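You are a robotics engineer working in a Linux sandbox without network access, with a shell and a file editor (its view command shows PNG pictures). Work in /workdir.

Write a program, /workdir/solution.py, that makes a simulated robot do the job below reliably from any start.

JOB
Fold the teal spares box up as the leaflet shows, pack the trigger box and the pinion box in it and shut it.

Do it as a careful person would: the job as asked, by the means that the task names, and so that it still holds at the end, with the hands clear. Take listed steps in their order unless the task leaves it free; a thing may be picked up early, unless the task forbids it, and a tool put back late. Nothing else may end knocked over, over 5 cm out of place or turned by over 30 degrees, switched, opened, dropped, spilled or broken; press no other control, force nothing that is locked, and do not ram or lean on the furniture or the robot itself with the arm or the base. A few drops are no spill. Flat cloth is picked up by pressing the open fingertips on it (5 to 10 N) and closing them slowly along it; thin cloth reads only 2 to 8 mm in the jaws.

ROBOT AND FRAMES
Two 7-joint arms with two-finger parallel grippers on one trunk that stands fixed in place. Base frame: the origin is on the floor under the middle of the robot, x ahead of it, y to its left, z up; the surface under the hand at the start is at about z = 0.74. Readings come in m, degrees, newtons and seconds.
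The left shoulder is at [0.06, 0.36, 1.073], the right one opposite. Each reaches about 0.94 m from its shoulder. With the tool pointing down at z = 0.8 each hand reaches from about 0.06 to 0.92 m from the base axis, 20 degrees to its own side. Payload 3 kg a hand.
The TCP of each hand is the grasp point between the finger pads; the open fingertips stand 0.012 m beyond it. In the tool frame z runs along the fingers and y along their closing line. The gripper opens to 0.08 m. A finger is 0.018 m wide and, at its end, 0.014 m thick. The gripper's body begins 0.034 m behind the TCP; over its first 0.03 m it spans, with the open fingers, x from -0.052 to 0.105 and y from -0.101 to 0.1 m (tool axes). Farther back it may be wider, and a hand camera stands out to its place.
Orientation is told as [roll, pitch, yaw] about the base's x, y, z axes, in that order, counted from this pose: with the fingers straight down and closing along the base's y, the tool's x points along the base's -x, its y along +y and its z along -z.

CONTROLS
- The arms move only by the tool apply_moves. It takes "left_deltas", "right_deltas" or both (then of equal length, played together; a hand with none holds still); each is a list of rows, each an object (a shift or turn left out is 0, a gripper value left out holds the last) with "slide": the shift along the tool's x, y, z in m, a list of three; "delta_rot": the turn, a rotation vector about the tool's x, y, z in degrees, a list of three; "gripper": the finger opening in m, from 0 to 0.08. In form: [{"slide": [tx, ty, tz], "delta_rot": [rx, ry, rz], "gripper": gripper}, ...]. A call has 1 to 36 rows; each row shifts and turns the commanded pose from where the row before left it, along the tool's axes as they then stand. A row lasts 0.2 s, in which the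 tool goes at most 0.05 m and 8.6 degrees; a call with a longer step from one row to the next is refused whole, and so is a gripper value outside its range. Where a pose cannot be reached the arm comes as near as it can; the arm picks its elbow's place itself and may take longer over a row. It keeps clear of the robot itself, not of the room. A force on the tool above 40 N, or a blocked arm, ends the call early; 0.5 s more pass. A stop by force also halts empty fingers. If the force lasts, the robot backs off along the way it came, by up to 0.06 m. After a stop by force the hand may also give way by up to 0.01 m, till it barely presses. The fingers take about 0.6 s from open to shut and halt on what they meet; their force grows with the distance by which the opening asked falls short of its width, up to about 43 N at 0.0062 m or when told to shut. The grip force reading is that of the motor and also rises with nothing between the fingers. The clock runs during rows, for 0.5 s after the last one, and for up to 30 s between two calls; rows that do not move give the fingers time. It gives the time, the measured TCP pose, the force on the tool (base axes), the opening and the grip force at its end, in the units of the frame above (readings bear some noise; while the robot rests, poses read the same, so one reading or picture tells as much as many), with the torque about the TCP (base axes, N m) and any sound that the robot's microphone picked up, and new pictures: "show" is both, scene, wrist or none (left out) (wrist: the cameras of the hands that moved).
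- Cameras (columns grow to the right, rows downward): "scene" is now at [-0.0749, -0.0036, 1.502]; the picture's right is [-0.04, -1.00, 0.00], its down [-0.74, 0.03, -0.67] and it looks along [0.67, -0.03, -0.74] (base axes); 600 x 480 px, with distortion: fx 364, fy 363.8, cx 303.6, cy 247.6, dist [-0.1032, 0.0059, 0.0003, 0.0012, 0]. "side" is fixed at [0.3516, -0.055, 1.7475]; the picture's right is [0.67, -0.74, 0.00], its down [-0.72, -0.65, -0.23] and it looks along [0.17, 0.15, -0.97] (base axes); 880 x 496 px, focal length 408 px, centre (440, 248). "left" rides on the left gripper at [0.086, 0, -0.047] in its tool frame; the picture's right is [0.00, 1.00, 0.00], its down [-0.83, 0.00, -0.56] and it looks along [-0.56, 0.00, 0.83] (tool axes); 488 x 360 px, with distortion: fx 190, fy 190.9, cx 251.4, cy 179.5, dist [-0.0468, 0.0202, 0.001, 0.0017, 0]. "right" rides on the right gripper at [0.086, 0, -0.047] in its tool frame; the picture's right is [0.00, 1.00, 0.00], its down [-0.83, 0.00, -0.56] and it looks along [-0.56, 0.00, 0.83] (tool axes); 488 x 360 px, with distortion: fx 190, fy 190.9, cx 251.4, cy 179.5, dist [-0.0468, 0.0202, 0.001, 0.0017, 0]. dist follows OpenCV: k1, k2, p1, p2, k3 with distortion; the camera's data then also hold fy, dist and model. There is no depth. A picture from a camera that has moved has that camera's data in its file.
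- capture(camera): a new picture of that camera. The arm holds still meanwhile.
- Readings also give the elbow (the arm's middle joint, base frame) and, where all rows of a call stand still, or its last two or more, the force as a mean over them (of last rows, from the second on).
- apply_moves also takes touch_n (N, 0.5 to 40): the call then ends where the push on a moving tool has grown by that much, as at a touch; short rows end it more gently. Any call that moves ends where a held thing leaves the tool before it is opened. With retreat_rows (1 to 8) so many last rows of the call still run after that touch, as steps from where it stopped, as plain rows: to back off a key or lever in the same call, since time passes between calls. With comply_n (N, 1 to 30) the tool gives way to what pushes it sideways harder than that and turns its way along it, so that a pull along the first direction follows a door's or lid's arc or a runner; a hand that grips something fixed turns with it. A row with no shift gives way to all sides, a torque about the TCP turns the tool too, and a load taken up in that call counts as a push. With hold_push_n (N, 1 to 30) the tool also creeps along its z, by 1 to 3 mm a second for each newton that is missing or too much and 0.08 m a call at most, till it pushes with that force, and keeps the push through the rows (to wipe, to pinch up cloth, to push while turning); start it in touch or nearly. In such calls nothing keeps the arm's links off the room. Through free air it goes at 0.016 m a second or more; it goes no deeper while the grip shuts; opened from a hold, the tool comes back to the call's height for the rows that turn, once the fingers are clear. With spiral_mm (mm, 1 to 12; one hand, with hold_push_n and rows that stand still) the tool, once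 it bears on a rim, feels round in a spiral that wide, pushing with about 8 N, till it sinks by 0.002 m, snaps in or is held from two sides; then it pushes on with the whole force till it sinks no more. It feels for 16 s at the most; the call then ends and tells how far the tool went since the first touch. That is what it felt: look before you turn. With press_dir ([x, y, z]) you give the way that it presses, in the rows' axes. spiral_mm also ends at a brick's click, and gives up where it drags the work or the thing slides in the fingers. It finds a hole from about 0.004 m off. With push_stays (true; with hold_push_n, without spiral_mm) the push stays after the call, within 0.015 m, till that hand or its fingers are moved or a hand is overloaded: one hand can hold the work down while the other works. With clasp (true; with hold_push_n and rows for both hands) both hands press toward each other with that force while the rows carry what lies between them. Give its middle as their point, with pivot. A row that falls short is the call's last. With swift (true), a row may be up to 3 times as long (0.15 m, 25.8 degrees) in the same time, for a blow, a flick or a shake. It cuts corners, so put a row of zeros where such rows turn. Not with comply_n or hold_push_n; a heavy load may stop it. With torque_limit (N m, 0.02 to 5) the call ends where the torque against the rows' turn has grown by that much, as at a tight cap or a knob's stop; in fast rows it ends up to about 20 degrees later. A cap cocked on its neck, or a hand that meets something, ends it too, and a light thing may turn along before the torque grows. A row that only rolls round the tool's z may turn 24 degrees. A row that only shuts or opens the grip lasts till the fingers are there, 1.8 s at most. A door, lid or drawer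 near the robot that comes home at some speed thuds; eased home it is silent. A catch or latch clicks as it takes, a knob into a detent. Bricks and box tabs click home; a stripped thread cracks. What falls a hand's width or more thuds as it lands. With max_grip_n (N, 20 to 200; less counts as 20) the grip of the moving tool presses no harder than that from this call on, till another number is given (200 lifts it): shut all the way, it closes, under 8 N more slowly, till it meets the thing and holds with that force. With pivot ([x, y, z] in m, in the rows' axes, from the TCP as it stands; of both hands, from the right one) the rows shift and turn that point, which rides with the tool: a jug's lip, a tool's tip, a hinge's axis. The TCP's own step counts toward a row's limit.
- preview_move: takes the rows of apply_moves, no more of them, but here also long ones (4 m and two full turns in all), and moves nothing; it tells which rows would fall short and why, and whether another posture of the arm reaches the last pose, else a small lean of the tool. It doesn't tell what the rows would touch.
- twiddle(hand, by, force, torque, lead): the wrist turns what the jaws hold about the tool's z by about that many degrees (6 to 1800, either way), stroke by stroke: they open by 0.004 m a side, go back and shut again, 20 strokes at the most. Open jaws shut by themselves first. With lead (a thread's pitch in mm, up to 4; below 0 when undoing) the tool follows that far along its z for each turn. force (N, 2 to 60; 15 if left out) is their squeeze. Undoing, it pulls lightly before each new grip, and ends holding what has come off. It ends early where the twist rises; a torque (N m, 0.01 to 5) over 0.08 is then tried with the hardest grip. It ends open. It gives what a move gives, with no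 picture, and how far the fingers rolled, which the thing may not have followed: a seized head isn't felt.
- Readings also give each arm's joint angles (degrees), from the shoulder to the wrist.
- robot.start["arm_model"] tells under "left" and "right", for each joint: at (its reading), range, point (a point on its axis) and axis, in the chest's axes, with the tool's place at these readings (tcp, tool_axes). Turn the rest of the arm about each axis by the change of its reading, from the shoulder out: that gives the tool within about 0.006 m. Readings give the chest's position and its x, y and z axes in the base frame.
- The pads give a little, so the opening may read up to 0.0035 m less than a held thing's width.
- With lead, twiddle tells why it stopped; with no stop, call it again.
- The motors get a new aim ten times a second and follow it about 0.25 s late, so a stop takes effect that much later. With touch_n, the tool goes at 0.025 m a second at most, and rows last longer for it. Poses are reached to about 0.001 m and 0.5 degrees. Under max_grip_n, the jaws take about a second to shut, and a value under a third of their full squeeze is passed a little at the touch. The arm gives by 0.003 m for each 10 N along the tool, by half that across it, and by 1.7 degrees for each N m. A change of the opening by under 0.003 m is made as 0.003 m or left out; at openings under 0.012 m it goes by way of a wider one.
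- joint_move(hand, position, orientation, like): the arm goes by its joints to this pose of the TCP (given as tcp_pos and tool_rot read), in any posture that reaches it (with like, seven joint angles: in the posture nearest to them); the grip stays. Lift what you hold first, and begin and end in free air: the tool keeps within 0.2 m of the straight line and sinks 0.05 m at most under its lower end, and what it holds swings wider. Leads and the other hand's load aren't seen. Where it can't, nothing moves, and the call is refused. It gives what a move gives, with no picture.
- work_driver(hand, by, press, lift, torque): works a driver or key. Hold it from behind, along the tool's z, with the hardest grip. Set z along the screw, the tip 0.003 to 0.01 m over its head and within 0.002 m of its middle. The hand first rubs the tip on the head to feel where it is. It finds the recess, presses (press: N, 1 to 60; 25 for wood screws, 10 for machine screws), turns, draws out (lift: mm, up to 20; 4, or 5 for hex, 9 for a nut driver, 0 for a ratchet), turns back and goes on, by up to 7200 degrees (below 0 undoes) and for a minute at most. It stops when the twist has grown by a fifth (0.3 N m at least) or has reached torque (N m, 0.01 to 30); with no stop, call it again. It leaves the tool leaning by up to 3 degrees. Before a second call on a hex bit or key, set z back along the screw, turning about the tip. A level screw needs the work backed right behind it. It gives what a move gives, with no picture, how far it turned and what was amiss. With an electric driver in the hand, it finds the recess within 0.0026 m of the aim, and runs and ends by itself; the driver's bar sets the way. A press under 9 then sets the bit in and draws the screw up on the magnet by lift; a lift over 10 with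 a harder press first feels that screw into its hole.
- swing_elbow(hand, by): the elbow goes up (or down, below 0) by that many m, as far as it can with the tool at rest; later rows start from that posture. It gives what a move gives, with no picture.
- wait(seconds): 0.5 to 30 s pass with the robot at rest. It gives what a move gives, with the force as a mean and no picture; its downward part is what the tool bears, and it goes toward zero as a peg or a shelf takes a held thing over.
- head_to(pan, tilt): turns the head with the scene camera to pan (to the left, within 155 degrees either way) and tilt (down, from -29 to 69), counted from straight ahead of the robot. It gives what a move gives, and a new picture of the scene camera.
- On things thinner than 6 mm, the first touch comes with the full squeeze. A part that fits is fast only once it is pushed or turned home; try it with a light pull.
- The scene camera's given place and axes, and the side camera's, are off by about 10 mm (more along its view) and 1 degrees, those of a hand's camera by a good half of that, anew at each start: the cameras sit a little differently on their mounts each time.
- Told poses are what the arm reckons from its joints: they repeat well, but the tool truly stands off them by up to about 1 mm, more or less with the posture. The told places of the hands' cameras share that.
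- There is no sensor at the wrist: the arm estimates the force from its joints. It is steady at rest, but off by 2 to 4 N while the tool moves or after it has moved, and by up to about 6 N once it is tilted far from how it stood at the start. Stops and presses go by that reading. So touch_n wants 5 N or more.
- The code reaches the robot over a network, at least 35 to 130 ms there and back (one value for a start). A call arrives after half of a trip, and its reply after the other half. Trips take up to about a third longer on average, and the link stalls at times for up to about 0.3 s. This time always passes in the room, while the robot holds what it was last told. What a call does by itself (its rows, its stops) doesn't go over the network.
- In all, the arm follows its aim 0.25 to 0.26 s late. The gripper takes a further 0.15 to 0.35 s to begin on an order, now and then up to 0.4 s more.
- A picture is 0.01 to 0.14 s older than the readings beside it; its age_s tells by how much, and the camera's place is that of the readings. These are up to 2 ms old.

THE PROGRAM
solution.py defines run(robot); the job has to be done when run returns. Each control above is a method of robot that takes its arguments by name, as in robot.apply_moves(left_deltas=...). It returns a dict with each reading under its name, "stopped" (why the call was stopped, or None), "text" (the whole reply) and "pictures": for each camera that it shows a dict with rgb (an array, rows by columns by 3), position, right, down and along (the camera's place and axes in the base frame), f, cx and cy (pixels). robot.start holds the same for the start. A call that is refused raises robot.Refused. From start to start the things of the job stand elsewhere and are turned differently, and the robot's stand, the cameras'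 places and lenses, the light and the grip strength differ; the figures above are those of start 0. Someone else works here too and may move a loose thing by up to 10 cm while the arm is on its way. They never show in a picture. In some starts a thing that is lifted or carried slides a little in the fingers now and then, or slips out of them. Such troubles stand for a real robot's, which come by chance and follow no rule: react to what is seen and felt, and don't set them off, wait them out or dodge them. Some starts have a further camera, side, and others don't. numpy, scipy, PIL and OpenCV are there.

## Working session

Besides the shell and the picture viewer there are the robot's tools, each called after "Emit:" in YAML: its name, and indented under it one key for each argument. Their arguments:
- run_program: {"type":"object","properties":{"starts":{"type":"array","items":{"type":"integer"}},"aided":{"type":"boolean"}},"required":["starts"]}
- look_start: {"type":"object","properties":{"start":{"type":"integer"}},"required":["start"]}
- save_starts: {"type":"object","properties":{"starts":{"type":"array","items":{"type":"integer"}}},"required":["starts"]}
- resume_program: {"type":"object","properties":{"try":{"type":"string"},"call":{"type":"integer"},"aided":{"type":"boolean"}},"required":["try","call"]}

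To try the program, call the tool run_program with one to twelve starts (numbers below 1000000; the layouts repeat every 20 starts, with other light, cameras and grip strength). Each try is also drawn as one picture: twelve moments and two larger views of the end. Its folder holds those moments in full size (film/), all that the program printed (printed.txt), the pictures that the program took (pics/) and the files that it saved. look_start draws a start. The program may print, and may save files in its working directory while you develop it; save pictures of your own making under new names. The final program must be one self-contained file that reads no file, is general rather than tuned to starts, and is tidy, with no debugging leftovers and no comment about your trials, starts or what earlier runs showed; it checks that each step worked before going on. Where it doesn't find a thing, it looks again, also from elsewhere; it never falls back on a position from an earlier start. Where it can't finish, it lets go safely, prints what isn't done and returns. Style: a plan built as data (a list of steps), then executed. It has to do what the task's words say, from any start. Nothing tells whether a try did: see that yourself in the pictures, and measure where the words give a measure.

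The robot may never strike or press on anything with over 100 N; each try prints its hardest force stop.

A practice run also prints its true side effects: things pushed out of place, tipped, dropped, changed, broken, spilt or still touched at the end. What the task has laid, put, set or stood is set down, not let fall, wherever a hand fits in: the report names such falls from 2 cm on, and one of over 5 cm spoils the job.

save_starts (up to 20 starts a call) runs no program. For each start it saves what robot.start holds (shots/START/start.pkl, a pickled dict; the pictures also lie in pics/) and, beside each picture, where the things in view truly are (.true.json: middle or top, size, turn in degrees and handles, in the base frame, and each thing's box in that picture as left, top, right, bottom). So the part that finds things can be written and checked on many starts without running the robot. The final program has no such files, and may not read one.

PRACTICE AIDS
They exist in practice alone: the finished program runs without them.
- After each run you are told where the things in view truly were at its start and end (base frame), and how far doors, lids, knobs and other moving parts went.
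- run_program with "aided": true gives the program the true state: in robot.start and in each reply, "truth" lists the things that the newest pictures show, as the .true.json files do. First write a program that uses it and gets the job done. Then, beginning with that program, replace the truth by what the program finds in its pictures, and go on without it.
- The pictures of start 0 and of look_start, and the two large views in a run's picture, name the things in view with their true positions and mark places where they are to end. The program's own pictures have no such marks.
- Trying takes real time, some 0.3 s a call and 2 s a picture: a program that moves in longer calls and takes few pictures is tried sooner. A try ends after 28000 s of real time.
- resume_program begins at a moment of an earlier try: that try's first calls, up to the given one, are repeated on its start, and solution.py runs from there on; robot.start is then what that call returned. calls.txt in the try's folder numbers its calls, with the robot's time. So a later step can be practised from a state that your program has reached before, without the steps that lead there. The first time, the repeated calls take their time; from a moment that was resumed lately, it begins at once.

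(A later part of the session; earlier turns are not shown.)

View /workdir/pics/sheet6.png

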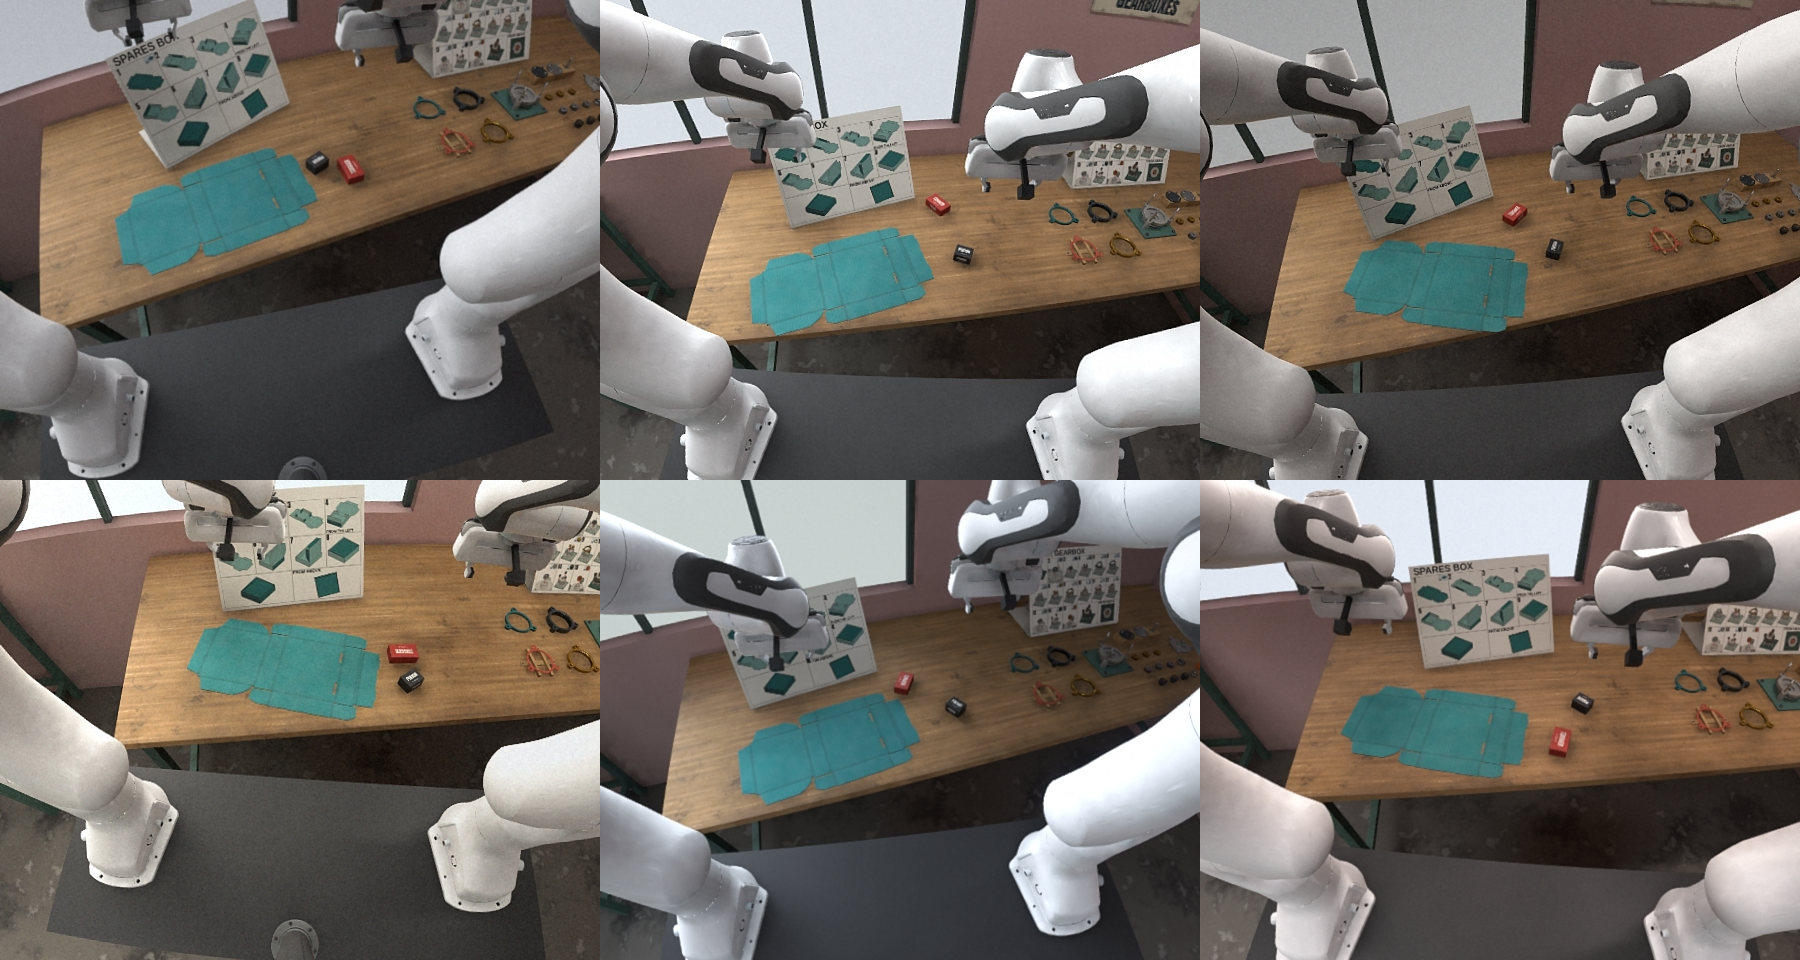

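View /workdir/pics/sheet12.png

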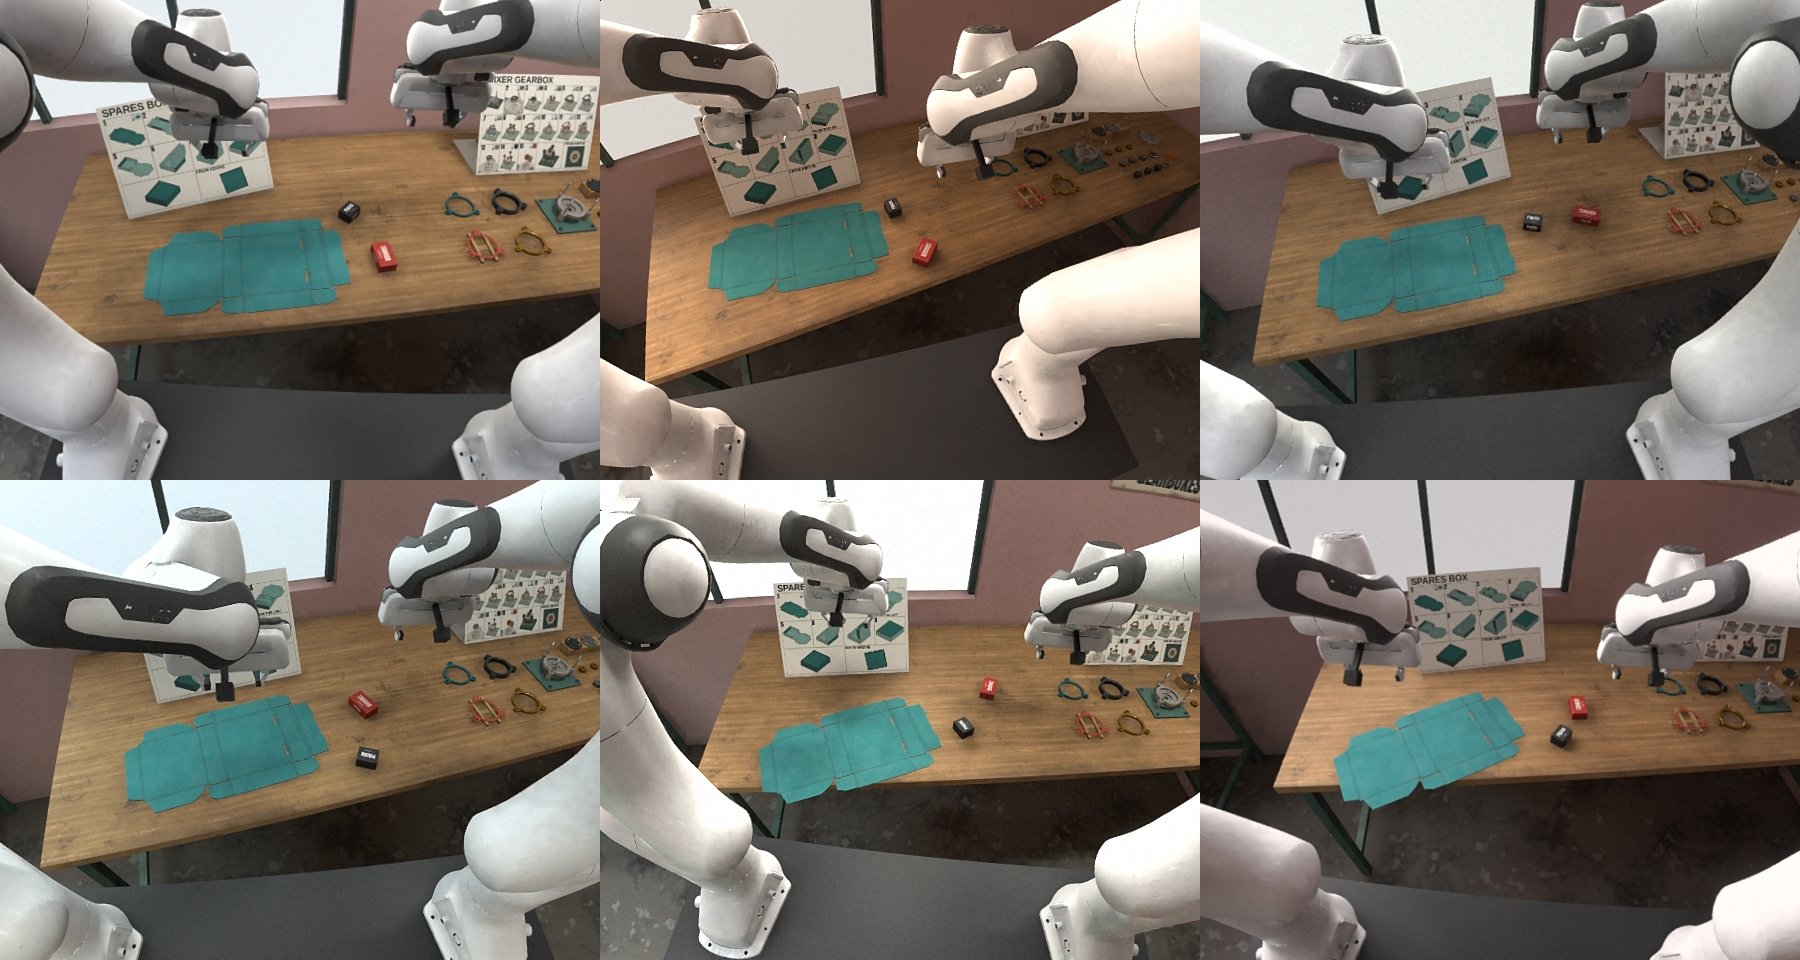

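```bash
cd /workdir; cat > geom.py <<'E'
import json,glob,numpy as np,collections
acc=collections.defaultdict(list)
for i in range(20):
    th={}
    for f in glob.glob(f'shots/{i}/pics/*.true.json'):
        for t in json.load(open(f))['things']: th[t['name']]=t
    b=th['teal spares box']; c=np.array(b['centre'])
    d=np.array(th['teal spares box lid flap']['centre'])-np.array(th['teal spares box inner wall']['centre'])
    a=np.arctan2(d[1],d[0])-np.pi/2
    R=np.array([[np.cos(a),-np.sin(a),0],[np.sin(a),np.cos(a),0],[0,0,1]])
    for n,t in th.items():
        if 'teal' in n:
            for k in ('centre','pivot','top'):
                if k in t: acc[n,k].append((np.array(t[k])-c)@R)
            if 'handles' in t: acc[n,'handle'].append((np.array(t['handles'][0])-c)@R)
            if 'axis' in t: acc[n,'axis'].append(np.array(t['axis'])@R/1000)
for k in sorted(acc): print(k,np.round(np.mean(acc[k],0)*1000,1),len(acc[k]))
E
python3 geom.py
cat > solution.py <<'E'
import numpy as np
from scipy.spatial.transform import Rotation as Rot
R0=np.diag([-1.,1,-1])
def toR(rpy): return Rot.from_euler('xyz',rpy,degrees=True).as_matrix()@R0
def rows(p,R,p2,R2,g=None):
    rv=Rot.from_matrix(R.T@R2).as_rotvec(degrees=True)
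    n=int(max(np.ceil(np.linalg.norm(p2-p)/.045),np.ceil(np.linalg.norm(rv)/8),1))
    out=[]
    for i in range(n):
        r={'slide':list(R.T@(p2-p)/n),'delta_rot':list(rv/n)}
        if g is not None: r['gripper']=g
        out.append(r); R=R@Rot.from_rotvec(rv/n,degrees=True).as_matrix()
    return out
def run(robot):
    s=robot.start
    th={t['name']:t for t in s['truth']}
    b=th['teal spares box']; c=np.array(b['centre']); a=np.radians(b['yaw'])
    B=Rot.from_euler('z',a).as_matrix()
    def go(h,p2,R2,show='wrist',g=None):
        nonlocal s
        r=rows(np.array(s[h+'_tcp_pos']),toR(s[h+'_tool_rot']),np.array(p2),R2,g)
        s=robot.apply_moves(**{h+'_deltas':r},show=show)
        print(s['text'])
    def cam(h,loc,height,tilt=34.2,g=None):
        R=B@Rot.from_euler('y',tilt,degrees=True).as_matrix()@R0
        p=c+B@np.array([loc[0],loc[1],height])-R@np.array([.086,0,-.047])
        go(h,p,R,g=g)
    go('right',[.5,-.4,1.0],R0,show='none')
    cam('left',(0,0.06),.3)
    for y in (.22,.1,0,-.1):
        for x in (-.05,.07):
            cam('left',(x,y),.14)
    go('left',[.45,.3,1.0],R0,show='none')
    go('left',[.45,.3,1.0],R0,g=0)
    go('right',[.45,0.15,1.0],Rot.from_euler('xyz',[0,0,90],degrees=True).as_matrix()@R0,show='both') if False else None
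    print(s['truth'])
E
```

```text
Traceback (most recent call last):
  File "/workdir/geom.py", line 8, in <module>
    d=np.array(th['teal spares box lid flap']['centre'])-np.array(th['teal spares box inner wall']['centre'])
               ~~^^^^^^^^^^^^^^^^^^^^^^^^^^^^
KeyError: 'teal spares box lid flap'
```

Emit:
run_program:
  starts: [5]
  aided: true

```text
start 5: the program ran to its end; ended at 19 s after 12 calls; force stops 0; side effects: none; picture: runs/002_start5/film.png
truly, at the start (base frame, m): teal spares box middle [0.45, 0.083, 0.741], turned -6.0 degrees; trigger box middle [0.538, -0.16, 0.754], turned 42.0 degrees; teal spares box inside top [0.45, 0.085, 0.743], turned -6.0 degrees; pinion box middle [0.618, -0.225, 0.756], turned 93.0 degrees; teal spares box back wall middle [0.461, 0.187, 0.741], turned to -0.0 degrees (shut 90.0, open 0.0); teal spares box right back ear middle [0.574, 0.175, 0.741], turned to 0.0 degrees (shut 90.0, open 0.0); teal spares box inner wall middle [0.434, -0.071, 0.741], turned to 0.0 degrees (shut 90.0, open 0.0); teal spares box lid middle [0.471, 0.286, 0.741], turned to 0.0 degrees (shut 90.0, open 0.0); teal spares box right side middle [0.563, 0.072, 0.741], turned to 0.0 degrees (shut 90.0, open 0.0); teal spares box wall top middle [0.436, -0.046, 0.741], turned to -0.0 degrees (shut 90.0, open 0.0); teal spares box right lid wing middle [0.575, 0.278, 0.741], turned to 0.0 degrees (shut 90.0, open 0.0); teal spares box right front ear middle [0.552, -0.035, 0.741], turned to -0.0 degrees (shut 90.0, open 0.0); teal spares box front wall middle [0.439, -0.02, 0.741], turned to -0.0 degrees (shut 90.0, open 0.0); teal spares box left back ear middle [0.347, 0.198, 0.741], turned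 to 0.0 degrees (shut 90.0, open 0.0); teal spares box left side middle [0.336, 0.095, 0.741], turned to 0.0 degrees (shut 90.0, open 0.0); teal spares box left lid wing middle [0.367, 0.299, 0.741], turned to 0.0 degrees (shut 90.0, open 0.0)
truly, at the end (base frame, m): teal spares box middle [0.45, 0.083, 0.741], turned -6.0 degrees; trigger box middle [0.538, -0.16, 0.754], turned 42.0 degrees; teal spares box inside top [0.45, 0.085, 0.743], turned -6.0 degrees; pinion box middle [0.618, -0.225, 0.756], turned 93.0 degrees; teal spares box lid middle [0.471, 0.286, 0.741], turned to 0.0 degrees (shut 90.0, open 0.0); teal spares box left lid wing middle [0.367, 0.299, 0.741], turned to 0.0 degrees (shut 90.0, open 0.0); teal spares box lid flap middle [0.481, 0.38, 0.741], turned to 0.0 degrees (shut 90.0, open 0.0); teal spares box back wall middle [0.461, 0.187, 0.741], turned to -0.0 degrees (shut 90.0, open 0.0); teal spares box right lid wing middle [0.575, 0.278, 0.741], turned to 0.0 degrees (shut 90.0, open 0.0); red gasket middle [0.556, -0.541, 0.751], turned -81.0 degrees; teal spares box left back ear middle [0.347, 0.198, 0.741], turned to 0.0 degrees (shut 90.0, open 0.0); teal spares box right back ear middle [0.574, 0.175, 0.741], turned to 0.0 degrees (shut 90.0, open 0.0); teal spacer ring middle [0.71, -0.517, 0.744], turned -87.0 degrees; teal spares box left side middle [0.336, 0.095, 0.741], turned to 0.0 degrees (shut 90.0, open 0.0); teal spares box right side middle [0.563, 0.072, 0.741], turned to 0.0 degrees (shut 90.0, open 0.0); box leaflet middle [0.797, 0.249, 0.873], turned -79.0 degrees
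truly, parts that move: teal spares box back wall turns from 90 (shut) to 0 (open) degrees: -0 at the start, -0 to -0 on the way, -0 at the end; teal spares box right back ear turns from 90 (shut) to 0 (open) degrees: 0 at the start, 0 to 0 on the way, 0 at the end; teal spares box inner wall turns from 90 (shut) to 0 (open) degrees: 0 at the start, 0 to 0 on the way, 0 at the end; teal spares box lid turns from 90 (shut) to 0 (open) degrees: 0 at the start, 0 to 0 on the way, 0 at the end; teal spares box right side turns from 90 (shut) to 0 (open) degrees: 0 at the start, 0 to 0 on the way, 0 at the end; teal spares box wall top turns from 90 (shut) to 0 (open) degrees: -0 at the start, -0 to -0 on the way, -0 at the end; teal spares box right lid wing turns from 90 (shut) to 0 (open) degrees: 0 at the start, 0 to 0 on the way, 0 at the end; teal spares box right front ear turns from 90 (shut) to 0 (open) degrees: -0 at the start, -0 to -0 on the way, -0 at the end
45, 0.085, 0.743], 'size': [0.156, 0.126], 'yaw': -6.0}, {'name': 'pinion box', 'centre': [0.618, -0.225, 0.756], 'size': [0.05, 0.04, 0.032], 'yaw': 93.0, 'tilt': 0, 'foot_top_z': [0.74, 0.772]}, {'name': 'teal spares box lid', 'centre': [0.471, 0.286, 0.741], 'moves': 'turns', 'axis': [0.99, -0.1, 0.0], 'pivot': [0.463, 0.209, 0.741], 'now': 0.0, 'shut_open': [90.0, 0.0]}, {'name': 'teal spares box left lid wing', 'centre': [0.367, 0.299, 0.741], 'handles': [[0.357, 0.311, 0.741]], 'moves': 'turns', 'axis': [0.1, 0.99, 0.0], 'pivot': [0.384, 0.295, 0.741], 'now': 0.0, 'shut_open': [90.0, 0.0]}, {'name': 'teal spares box lid flap', 'centre': [0.481, 0.38, 0.741], 'handles': [[0.482, 0.39, 0.741]], 'moves': 'turns', 'axis': [0.99, -0.1, 0.0], 'pivot': [0.479, 0.362, 0.741], 'now': 0.0, 'shut_open': [90.0, 0.0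]}, {'name': 'teal spares box back wall', 'centre': [0.461, 0.187, 0.741], 'moves': 'turns', 'axis': [0.99, -0.1, 0.0], 'pivot': [0.458, 0.165, 0.741], 'now': -0.0, 'shut_open': [90.0, 0.0]}, {'name': 'teal spares box right lid wing', 'centre': [0.575, 0.278, 0.741], 'handles': [[0.588, 0.287, 0.741]], 'moves': 'turns', 'axis': [-0.1, -0.99, 0.0], 'pivot': [0.557, 0.277, 0.741], 'now': 0.0, 'shut_open': [90.0, 0.0]}, {'name': 'red gasket', 'centre': [0.556, -0.541, 0.751], 'size': [0.103, 0.1, 0.002], 'yaw': -81.0, 'tilt': 0, 'foot_top_z': [0.75, 0.752]}, {'name': 'teal spares box left back ear', 'centre': [0.347, 0.198, 0.741], 'handles': [[0.358, 0.216, 0.741]], 'moves': 'turns', 'axis': [0.99, -0.1, 0.0], 'pivot': [0.344, 0.173, 0.741], 'now': 0.0, 'shut_open': [90.0, 0.0]}, {'name': 'teal spares box right back ear', 'centre': [0.574, 0.175, 0.741], 'handles': [[0.572, 0.194, 0.741]], 'moves': 'turns', 'axis': [0.99, -0.1, 0.0], 'pivot': [0.572, 0.149, 0.741], 'now': 0.0, 'shut_open': [90.0, 0.0]}, {'name': 'teal spacer ring', 'centre': [0.71, -0.517, 0.744], 'size': [0.103, 0.1, 0.008], 'yaw': -87.0, 'tilt': 0, 'foot_top_z': [0.74, 0.748]}, {'name': 'teal spares box left side', 'centre': [0.336, 0.095, 0.741], 'moves': 'turns', 'axis': [0.1, 0.99, 0.0], 'pivot': [0.359, 0.093, 0.741], 'now': 0.0, 'shut_open': [90.0, 0.0]}, {'name': 'teal spares box right side', 'centre': [0.563, 0.072, 0.741], 'moves': 'turns', 'axis': [-0.1, -0.99, 0.0], 'pivot': [0.541, 0.074, 0.741], 'now': 0.0, 'shut_open': [90.0, 0.0]}, {'name': 'box leaflet', 'centre': [0.797, 0.249, 0.873], 'size': [0.42, 0.193, 0.265], 'yaw': -79.0, 'tilt': 0, 'foot_top_z': [0.74, 1.005]}]
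```

```bash
cd /workdir; sed -i "s/    d=np.array(th/    if 'teal spares box lid flap' not in th or 'teal spares box inner wall' not in th: continue\n    d=np.array(th/" geom.py; python3 geom.py; ls runs/002_start5 runs/002_start5/*/; cat runs/002_start5/calls.txt | cut -c1-200; head -40 runs/002_start5/printed.txt
```

```text
('teal spacer ring', 'centre') [ -48.1 -594.4    3. ] 1
('teal spares box', 'centre') [0. 0. 0.] 7
('teal spares box back wall', 'axis') [ 1. -0.  0.] 7
('teal spares box back wall', 'centre') [ -0.  104.5   0. ] 7
('teal spares box back wall', 'pivot') [ 0.2 81.9  0. ] 7
('teal spares box front wall', 'axis') [-1. -0.  0.] 3
('teal spares box front wall', 'centre') [  -0.  -103.9    0. ] 3
('teal spares box front wall', 'pivot') [  0.2 -81.2   0. ] 3
('teal spares box inner wall', 'axis') [-1.  0.  0.] 7
('teal spares box inner wall', 'centre') [   0.  -155.3    0. ] 7
('teal spares box inner wall', 'handle') [ 1.000e-01 -1.694e+02  0.000e+00] 7
('teal spares box inner wall', 'pivot') [  -0. -133.    0.] 7
('teal spares box inside', 'top') [0. 2. 2.] 7
('teal spares box left back ear', 'axis') [ 1. -0.  0.] 5
('teal spares box left back ear', 'centre') [-113.9  104.1    0. ] 5
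('teal spares box left back ear', 'handle') [-104.7  123.     0. ] 5
('teal spares box left back ear', 'pivot') [-114.9   78.3    0. ] 5
('teal spares box left front ear', 'axis') [-1. -0.  0.] 2
('teal spares box left front ear', 'centre') [-114.2 -106.8    0. ] 2
('teal spares box left front ear', 'handle') [-104.9 -128.5    0. ] 2
('teal spares box left front ear', 'pivot') [-114.7  -77.8    0. ] 2
('teal spares box left lid wing', 'axis') [0. 1. 0.] 6
('teal spares box left lid wing', 'centre') [-104.3  206.4    0. ] 6
('teal spares box left lid wing', 'handle') [-116.   216.6    0. ] 6
('teal spares box left lid wing', 'pivot') [-87.  203.6   0. ] 6
('teal spares box left side', 'axis') [0. 1. 0.] 3
('teal spares box left side', 'centre') [-114.1    0.     0. ] 3
('teal spares box left side', 'pivot') [-91.1   0.3   0. ] 3
('teal spares box lid', 'axis') [ 1. -0.  0.] 7
('teal spares box lid', 'centre') [1.000e-01 2.037e+02 0.000e+00] 7
('teal spares box lid', 'pivot') [1.000e-01 1.269e+02 0.000e+00] 7
('teal spares box lid flap', 'axis') [ 1. -0.  0.] 7
('teal spares box lid flap', 'centre') [  0.  297.9   0. ] 7
('teal spares box lid flap', 'handle') [  0.  308.7   0. ] 7
('teal spares box lid flap', 'pivot') [-2.000e-01  2.798e+02  0.000e+00] 7
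('teal spares box right back ear', 'axis') [ 1. -0.  0.] 7
('teal spares box right back ear', 'centre') [114.1 104.    0. ] 7
('teal spares box right back ear', 'handle') [109.7 122.9   0. ] 7
('teal spares box right back ear', 'pivot') [114.9  78.3   0. ] 7
('teal spares box right front ear', 'axis') [-1. -0.  0.] 3
('teal spares box right front ear', 'centre') [ 114.2 -106.7    0. ] 3
('teal spares box right front ear', 'handle') [ 110.  -128.7    0. ] 3
('teal spares box right front ear', 'pivot') [115.  -78.2   0. ] 3
('teal spares box right lid wing', 'axis') [-0. -1.  0.] 7
('teal spares box right lid wing', 'centre') [104.3 206.7   0. ] 7
('teal spares box right lid wing', 'handle') [115.9 216.8   0. ] 7
('teal spares box right lid wing', 'pivot') [ 87.  203.6   0. ] 7
('teal spares box right side', 'axis') [-0. -1.  0.] 7
('teal spares box right side', 'centre') [114.2   0.5   0. ] 7
('teal spares box right side', 'pivot') [91.6  0.4  0. ] 7
('teal spares box wall top', 'axis') [-1.  0.  0.] 5
('teal spares box wall top', 'centre') [ 1.000e-01 -1.298e+02  0.000e+00] 5
('teal spares box wall top', 'pivot') [ 1.000e-01 -1.264e+02  0.000e+00] 5
runs/002_start5:
calls.txt
film
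film.png
pics
printed.txt
solution.py

runs/002_start5/film/:
00_0s.png
01_0s.png
02_6s.png
03_6s.png
04_6s.png
05_11s.png
06_11s.png
07_17s.png
08_17s.png
09_17s.png
10_19s.png
11_19s.png

runs/002_start5/pics/:
000_left.json
000_left.png
000_right.json
000_right.png
000_scene.json
000_scene.png
000_side.json
000_side.png
002_left.json
002_left.png
003_left.json
003_left.png
005_left.json
005_left.png
006_left.json
006_left.png
007_left.json
007_left.png
008_left.json
008_left.png
010_left.json
010_left.png
011_left.json
011_left.png
012_left.json
012_left.png
015_left.json
015_left.png
1 2.5 s apply_moves
2 4.1 s apply_moves
3 5.9 s apply_moves
4 7.1 s apply_moves
5 8.4 s apply_moves
6 9.6 s apply_moves
7 11.0 s apply_moves
8 12.2 s apply_moves
9 13.6 s apply_moves
10 14.8 s apply_moves
11 17.2 s apply_moves
12 18.6 s apply_moves
time: 2.5
left_tcp_pos: [0.5, 0.1715, 1.0674]
left_tool_rot: [0.0, 0.0, 0.1]
left_wrist_force: [-0.4, 0.3, -0.3]
left_torque: [-0.08, -0.03, 0.05]
left_opening: 0.08
left_gripper_force: 0.0
left_joint angles: [17.1, -11.5, 5.8, 132.1, 1.4, 59.4, 22.2]
left_elbow: [0.0742, 0.3468, 1.3989]
right_tcp_pos: [0.5002, -0.399, 1.0004]
right_tool_rot: [0.0, 0.0, 0.1]
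right_wrist_force: [0.2, 0.6, 0.0]
right_torque: [0.01, 0.0, -0.19]
right_opening: 0.08
right_gripper_force: 0.1
right_joint angles: [2.7, -12.8, -7.8, 144.1, -2.3, 48.6, -3.4]
right_elbow: [0.07, -0.3711, 1.399]
right joints allow a turn about the tool's z of: [130.0, -210.0]
chest position: [-0.0, 0.0, 1.073]
chest axes: [[1.0, 0.0, 0.0], [0.0, 1.0, 0.0], [0.0, 0.0, 1.0]]
head pan, tilt: [3.1, 54.3]
time: 4.1
left_tcp_pos: [0.5005, 0.1373, 0.954]
left_tool_rot: [0.1, 34.1, -6.3]
left_wrist_force: [-0.3, 1.1, 1.0]
left_torque: [-0.12, -0.01, 0.2]
left_opening: 0.08
left_gripper_force: 0.0
left_joint angles: [17.3, 18.4, 6.2, 110.1, 7.7, 84.4, 14.5]
left_elbow: [0.2269, 0.298, 1.3471]
right_tcp_pos: [0.5, -0.399, 1.0005]
right_tool_rot: [0.0, -0.1, 0.1]
right_wrist_force: [0.0, 0.6, 0.0]
right_torque: [0.02, -0.07, -0.12]
right_opening: 0.08
right_gripper_force: 0.1
right_joint angles: [2.7, -12.8, -7.8, 144.1, -2.3, 48.6, -3.4]
right_elbow: [0.07, -0.3711, 1.399]
left joints allow a turn about the tool's z of: [230.0, -110.0]
chest position: [-0.0001, 0.0, 1.073]
```

```bash
cd /workdir; cat > viz.py <<'E'
import json,numpy as np,cv2
from PIL import Image
def load(path):
    c=json.load(open(path.replace('.png','.json')))
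    c={k:(np.array(v) if isinstance(v,list) else v) for k,v in c.items()}
    c['rgb']=np.array(Image.open(path).convert('RGB')); return c
def project(c,P):
    d=np.asarray(P,float)-c['position']
    z=d@c['along']; x=d@c['right']/z; y=d@c['down']/z
    if 'dist' in c:
        k1,k2,p1,p2,k3=c['dist']; r=x*x+y*y; k=1+k1*r+k2*r*r+k3*r**3
        x,y=x*k+2*p1*x*y+p2*(r+2*x*x),y*k+p1*(r+2*y*y)+2*p2*x*y
    return np.stack([c['f']*x+c['cx'],c.get('fy',c['f'])*y+c['cy']],-1)
def rect(c,cen,yaw,z=.743,xr=(-.16,.16),yr=(-.2,.33),s=3000):
    a=np.radians(yaw)
    X,Y=np.meshgrid(np.arange(xr[1],xr[0],-1/s),np.arange(yr[1],yr[0],-1/s),indexing='ij')
    P=np.stack([cen[0]+X*np.cos(a)-Y*np.sin(a),cen[1]+X*np.sin(a)+Y*np.cos(a),0*X+z],-1)
    uv=project(c,P).astype(np.float32)
    return cv2.remap(c['rgb'],uv[...,0],uv[...,1],cv2.INTER_CUBIC)
E
python3 - <<'E'
from viz import *
import glob
fs=sorted(glob.glob('runs/002_start5/pics/0*_left.png'))[1:]
print(fs)
im=rect(load(fs[0]),(.45,.083),-6.3)
Image.fromarray(im).save('pics/r0.png')
W=Image.new('RGB',(488*3,360*3))
for k,f in enumerate(fs[1:10]): W.paste(Image.open(f),((k%3)*488,(k//3)*360))
W.save('pics/r1.png')
E
```

```text
['runs/002_start5/pics/002_left.png', 'runs/002_start5/pics/003_left.png', 'runs/002_start5/pics/005_left.png', 'runs/002_start5/pics/006_left.png', 'runs/002_start5/pics/007_left.png', 'runs/002_start5/pics/008_left.png', 'runs/002_start5/pics/010_left.png', 'runs/002_start5/pics/011_left.png', 'runs/002_start5/pics/012_left.png', 'runs/002_start5/pics/015_left.png']
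```

View /workdir/pics/r0.png

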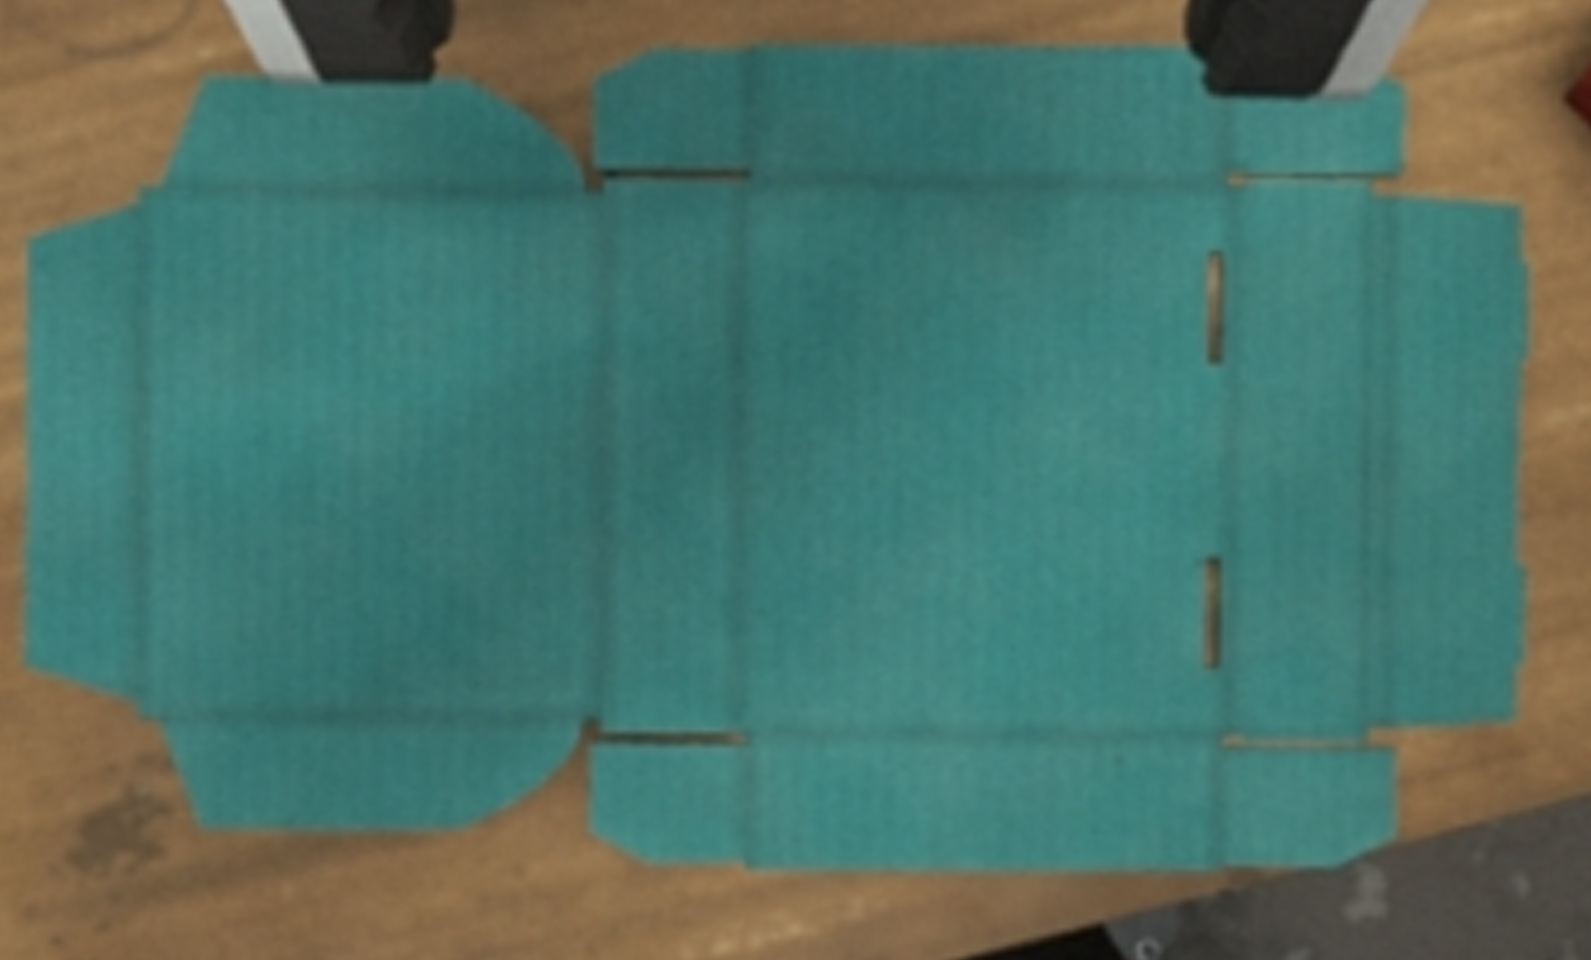

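View /workdir/pics/r1.png

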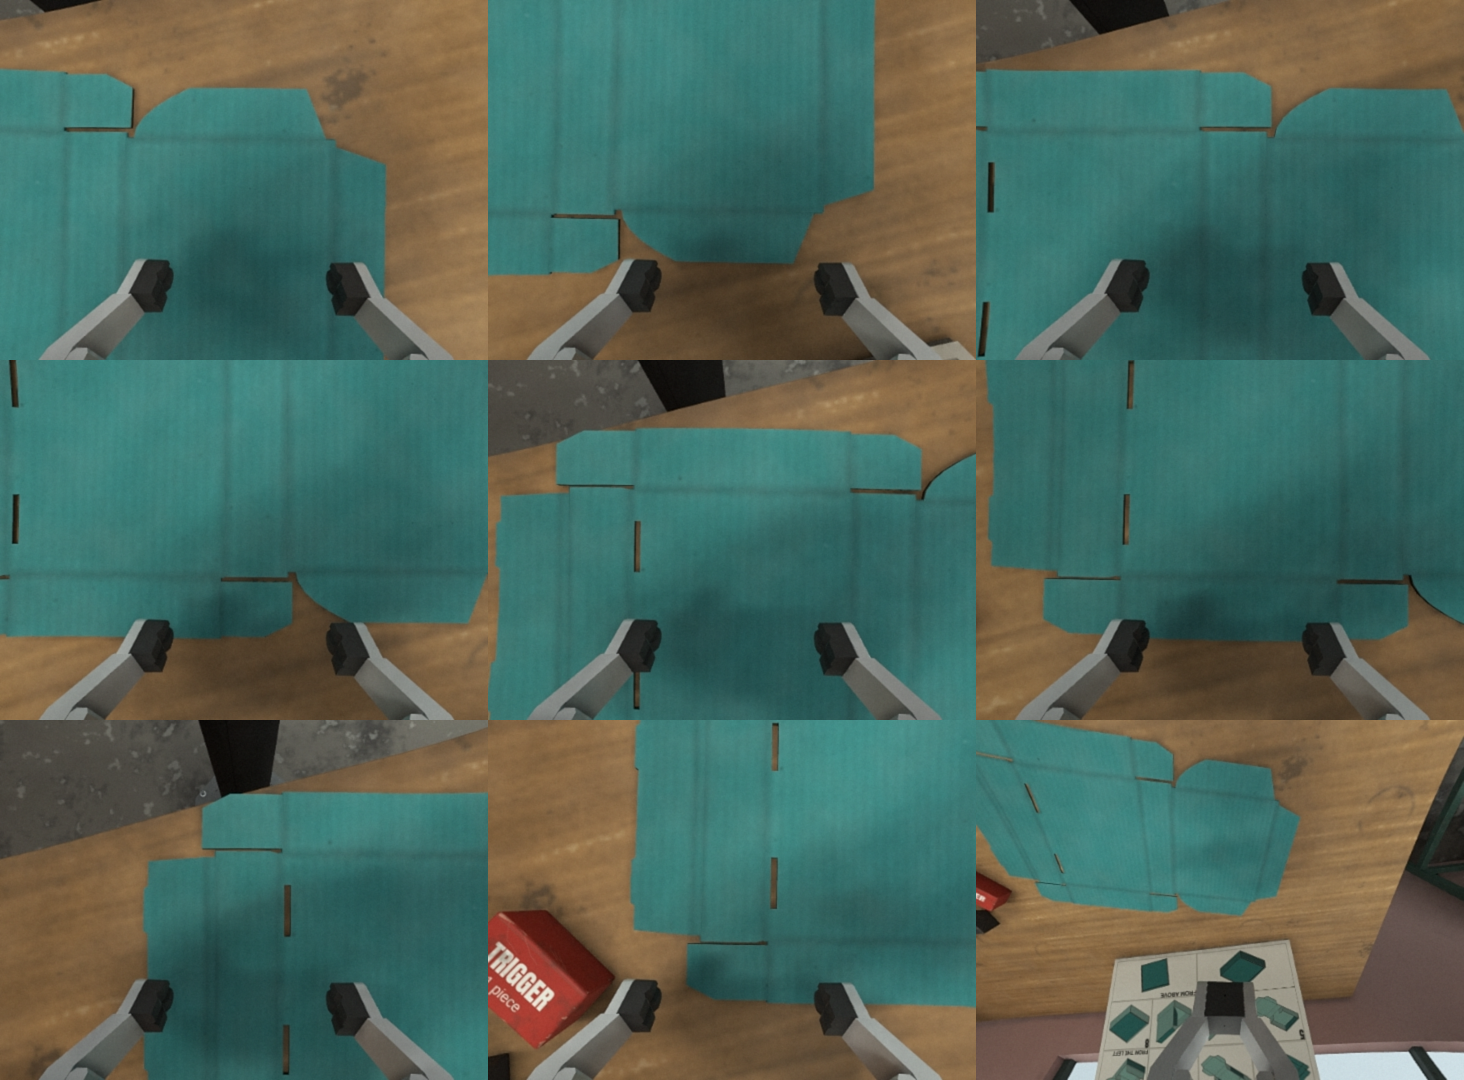

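```bash
cd /workdir; pip list 2>/dev/null | head -30; mkdir -p dev; cat > dev/lib.py <<'E'
import numpy as np, os
from scipy.spatial.transform import Rotation as Rot
R0=np.diag([-1.,1,-1])
def toR(rpy): return Rot.from_euler('xyz',rpy,degrees=True).as_matrix()@R0
def rx(a): return Rot.from_euler('x',a,degrees=True).as_matrix()
def ry(a): return Rot.from_euler('y',a,degrees=True).as_matrix()
def rz(a): return Rot.from_euler('z',a,degrees=True).as_matrix()
V=lambda *a: np.array(a,float)
SHORT={'left side':'LS','right side':'RS','left front ear':'LFE','right front ear':'RFE','left back ear':'LBE','right back ear':'RBE','front wall':'FW','wall top':'WT','inner wall':'IW','back wall':'BW','lid':'LID','left lid wing':'LW','right lid wing':'RW','lid flap':'FL'}
class D:
    """dev driver: box frame in mm, z from the table"""
    def __init__(s,robot):
        s.r=robot; s.s=robot.start; s.f=open('log.txt','w'); s.th={}; s.n=0
        s.upd(s.s); s.frame()
    def log(s,*a): print(*a,file=s.f,flush=True)
    def upd(s,rep):
        if 'left_tcp_pos' in rep: s.s=rep
        s.seen={t['name']:t for t in rep.get('truth',[])}
        s.th.update(s.seen)
    def frame(s):
        b=s.th['teal spares box']; s.c=V(b['centre'][0],b['centre'][1],.74); y=b['yaw']
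        y=(y+90)%180-90
        s.B=rz(y)
        for n in ('right side','left side'):
            pass
    def ang(s):
        b=s.th['teal spares box']
        o=f"box {np.round(s.B.T@(V(*b['centre'])-s.c)*1000,0)} y{b['yaw']} t{b.get('tilt')} "
        return o+' '.join(f"{v}{s.seen['teal spares box '+k]['now']:.0f}" for k,v in SHORT.items() if 'teal spares box '+k in s.seen and abs(s.seen['teal spares box '+k]['now'])>0.4)
    def pose(s,h):
        R=s.B.T@toR(s.s[h+'_tool_rot'])
        p=s.B.T@(V(*s.s[h+'_tcp_pos'])-s.c)*1000
        return p+R[:,2]*12,R
    def force(s,h): return s.B.T@V(*s.s[h+'_wrist_force'])
    def rows(s,h,wps,start=None,step=45,rstep=8):
        p,R=start or s.pose(h); out=[]
        for w in wps:
            p2=V(*w[0]) if w[0] is not None else p; R2=w[1] if len(w)>1 and w[1] is not None else R; g=w[2] if len(w)>2 else None
            rv=Rot.from_matrix(R.T@R2).as_rotvec(degrees=True)
            n=int(max(np.ceil((np.linalg.norm(p2-p)+12*np.radians(np.linalg.norm(rv)))/step),np.ceil(np.linalg.norm(rv)/rstep),1))
            dp=(p2-p)/n
            for i in range(n):
                Rn=R@Rot.from_rotvec(rv/n,degrees=True).as_matrix()
                d=dp-12*(Rn[:,2]-R[:,2])
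                r={'slide':[float(v) for v in R.T@d/1000],'delta_rot':[float(v) for v in rv/n]}
                if g is not None: r['gripper']=g/1000
                out.append(r); R=Rn
            p=p2
        return out
    def call(s,tag,hs,**kw):
        s.upd(s.r.apply_moves(**kw)); s.n+=1
        s.report(tag,hs)
    def report(s,tag,hs):
        o=f"[{s.n}] {tag}: "
        for h in hs:
            p,R=s.pose(h); o+=f"{h[0]} {np.round(p,1)} F{np.round(s.force(h),1)} g{s.s[h+'_opening']*1000:.1f} "
        o+=s.ang()
        if s.s['stopped']: o+=' STOP '+str(s.s['stopped'])[:150]
        extra=[l for l in s.s['text'].split('\n') if not l.startswith(('time','left_','right_','chest','head pan','left joints','right joints','truth'))]
        if extra and not s.s['stopped']: o+=' TXT '+' | '.join(extra)[:250]
        s.log(o)
    def go(s,h,*wps,tag='go',step=45,rstep=8,start=None,**kw):
        r=s.rows(h,wps,start,step,rstep)
        for i in range(0,len(r),36): s.call(tag,[h],**{h+'_deltas':r[i:i+36]},**kw)
    def go2(s,lw,rw,tag='go2',step=45,rstep=8,**kw):
        a=s.rows('left',lw,None,step,rstep); b=s.rows('right',rw,None,step,rstep)
        n=max(len(a),len(b)); z={'slide':[0,0,0]}
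        a+=[z]*(n-len(a)); b+=[z]*(n-len(b))
        for i in range(0,n,36): s.call(tag,['left','right'],left_deltas=a[i:i+36],right_deltas=b[i:i+36],**kw)
    def look(s,cam='scene'):
        rep=s.r.capture(camera=cam); s.upd(rep); s.n+=1; s.log(f'[{s.n}] look',cam,s.ang()); return rep
    def wait(s,t,hs=()):
        s.upd(s.r.wait(seconds=t)); s.n+=1; s.report('wait',hs)
E
cat > dev/mk.sh <<'E'
#!/bin/bash
cat /workdir/dev/lib.py /workdir/dev/$1.py > /workdir/solution.py
E
chmod +x dev/mk.sh
cat > dev/e1.py <<'E'
def run(robot):
    d=D(robot)
    # left holds on the back wall / lid, closing axis along x, leaning to +y
    RL=rx(-20)@rz(-90)@R0
    RR=rz(90)@R0
    d.go2([((0,150,150),RL,80)],[((-150,-60,200),RR,0)],show='scene')
    d.go('left',((0,110,20),RL))
    d.go('left',((0,110,-5),RL),touch_n=6,tag='touch')
    d.go('left',(None,None),(None,None),(None,None),hold_push_n=25,push_stays=True,tag='hold')
    d.go('right',((-160,-40,12),RR),show='scene')
    d.go('right',((-160,-40,-5),RR),touch_n=5,tag='touch table')
    p,_=d.pose('right')
    d.wait(.5,['left','right'])
    d.go('right',((p[0],p[1],p[2]+.5),RR),tag='up')
    d.go('right',((p[0],p[1],p[2]+1),RR),tag='up')
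    d.go('right',((p[0],p[1],p[2]+1),RR),tag='same')
    d.go('right',((p[0],p[1],p[2]+.7),RR),tag='up')
    d.go('right',((p[0]+25,p[1],p[2]+.7),RR),touch_n=6,tag='touch edge',show='both')
    d.log(d.s['text'])
    p,_=d.pose('right')
    prev=p
    for a in (3,6,10,15,20,30,40,50,60):
        q=p+45.5*V(1-np.cos(np.radians(a)),0,np.sin(np.radians(a)))
        d.go('right',(q,RR),start=(prev,RR),tag=f'arc{a}',step=4); prev=q
    d.look()
    d.look('side')
E
dev/mk.sh e1
```

```text
(no output)
```

Emit:
run_program:
  starts: [13]
  aided: true

```text
start 13: the program ran to its end; ended at 23 s after 23 calls; force stops 0; side effects: spares box back is still touched; picture: runs/003_start13/film.png
truly, at the start (base frame, m): teal spares box middle [0.518, 0.062, 0.741], turned 1.0 degrees; trigger box middle [0.41, -0.211, 0.754], turned 143.0 degrees; teal spares box inside top [0.517, 0.064, 0.743], turned 1.0 degrees; pinion box middle [0.589, -0.161, 0.756], turned 9.0 degrees; box leaflet middle [0.805, 0.134, 0.873], turned -84.0 degrees; teal spares box right back ear middle [0.63, 0.168, 0.741], turned to 0.0 degrees (shut 90.0, open 0.0); teal spares box right side middle [0.632, 0.064, 0.741], turned to 0.0 degrees (shut 90.0, open 0.0); teal spares box back wall middle [0.516, 0.166, 0.741], turned to -0.0 degrees (shut 90.0, open 0.0); teal spares box right lid wing middle [0.618, 0.27, 0.741], turned to 0.0 degrees (shut 90.0, open 0.0); teal spares box lid middle [0.514, 0.265, 0.741], turned to 0.0 degrees (shut 90.0, open 0.0); teal spares box inner wall middle [0.52, -0.094, 0.741], turned to 0.0 degrees (shut 90.0, open 0.0); teal spares box right front ear middle [0.633, -0.043, 0.741], turned to -0.0 degrees (shut 90.0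, open 0.0); teal spares box front wall middle [0.519, -0.042, 0.741], turned to -0.0 degrees (shut 90.0, open 0.0); teal spares box left back ear middle [0.402, 0.163, 0.741], turned to 0.0 degrees (shut 90.0, open 0.0); teal spares box left side middle [0.403, 0.06, 0.741], turned to 0.0 degrees (shut 90.0, open 0.0); teal spares box wall top middle [0.52, -0.068, 0.741], turned to -0.0 degrees (shut 90.0, open 0.0)
truly, at the end (base frame, m): teal spares box middle [0.519, 0.061, 0.741], turned 1.0 degrees; trigger box middle [0.41, -0.211, 0.754], turned 143.0 degrees; teal spares box inside top [0.519, 0.063, 0.743], turned 1.0 degrees; pinion box middle [0.589, -0.161, 0.756], turned 9.0 degrees; teal spares box back wall middle [0.517, 0.166, 0.741], turned to -0.1 degrees (shut 90.0, open 0.0); teal spares box left side middle [0.405, 0.059, 0.742], turned to 0.1 degrees (shut 90.0, open 0.0); teal spares box left front ear middle [0.407, -0.048, 0.742], turned to 0.0 degrees (shut 90.0, open 0.0); teal spares box lid middle [0.514, 0.265, 0.742], turned to 0.6 degrees (shut 90.0, open 0.0); teal spares box right back ear middle [0.63, 0.168, 0.742], turned to 0.0 degrees (shut 90.0, open 0.0); teal spares box left back ear middle [0.403, 0.162, 0.742], turned to 0.0 degrees (shut 90.0, open 0.0); teal spares box right lid wing middle [0.619, 0.27, 0.742], turned to 0.0 degrees (shut 90.0, open 0.0); teal spares box left lid wing middle [0.41, 0.265, 0.742], turned to 0.0 degrees (shut 90.0, open 0.0); teal spares box front wall middle [0.521, -0.043, 0.742], turned to -0.0 degrees (shut 90.0, open 0.0); teal spares box right side middle [0.633, 0.064, 0.742], turned to 0.0 degrees (shut 90.0, open 0.0); teal spares box wall top middle [0.522, -0.069, 0.742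], turned to -0.0 degrees (shut 90.0, open 0.0); teal spares box inner wall middle [0.522, -0.094, 0.742], turned to -0.0 degrees (shut 90.0, open 0.0)
truly, parts that move: teal spares box right back ear turns from 90 (shut) to 0 (open) degrees: 0 at the start, 0 to 0 on the way, 0 at the end; teal spares box right side turns from 90 (shut) to 0 (open) degrees: 0 at the start, 0 to 0 on the way, 0 at the end; teal spares box back wall turns from 90 (shut) to 0 (open) degrees: -0 at the start, -0.1 to -0 on the way, -0.1 at the end; teal spares box right lid wing turns from 90 (shut) to 0 (open) degrees: 0 at the start, 0 to 0 on the way, 0 at the end; teal spares box lid turns from 90 (shut) to 0 (open) degrees: 0 at the start, 0 to 0.6 on the way, 0.6 at the end; teal spares box inner wall turns from 90 (shut) to 0 (open) degrees: 0 at the start, 0 to 0 on the way, -0 at the end; teal spares box right front ear turns from 90 (shut) to 0 (open) degrees: -0 at the start, -0 to -0 on the way, -0 at the end; teal spares box front wall turns from 90 (shut) to 0 (open) degrees: -0 at the start, -0 to -0 on the way, -0 at the end
```

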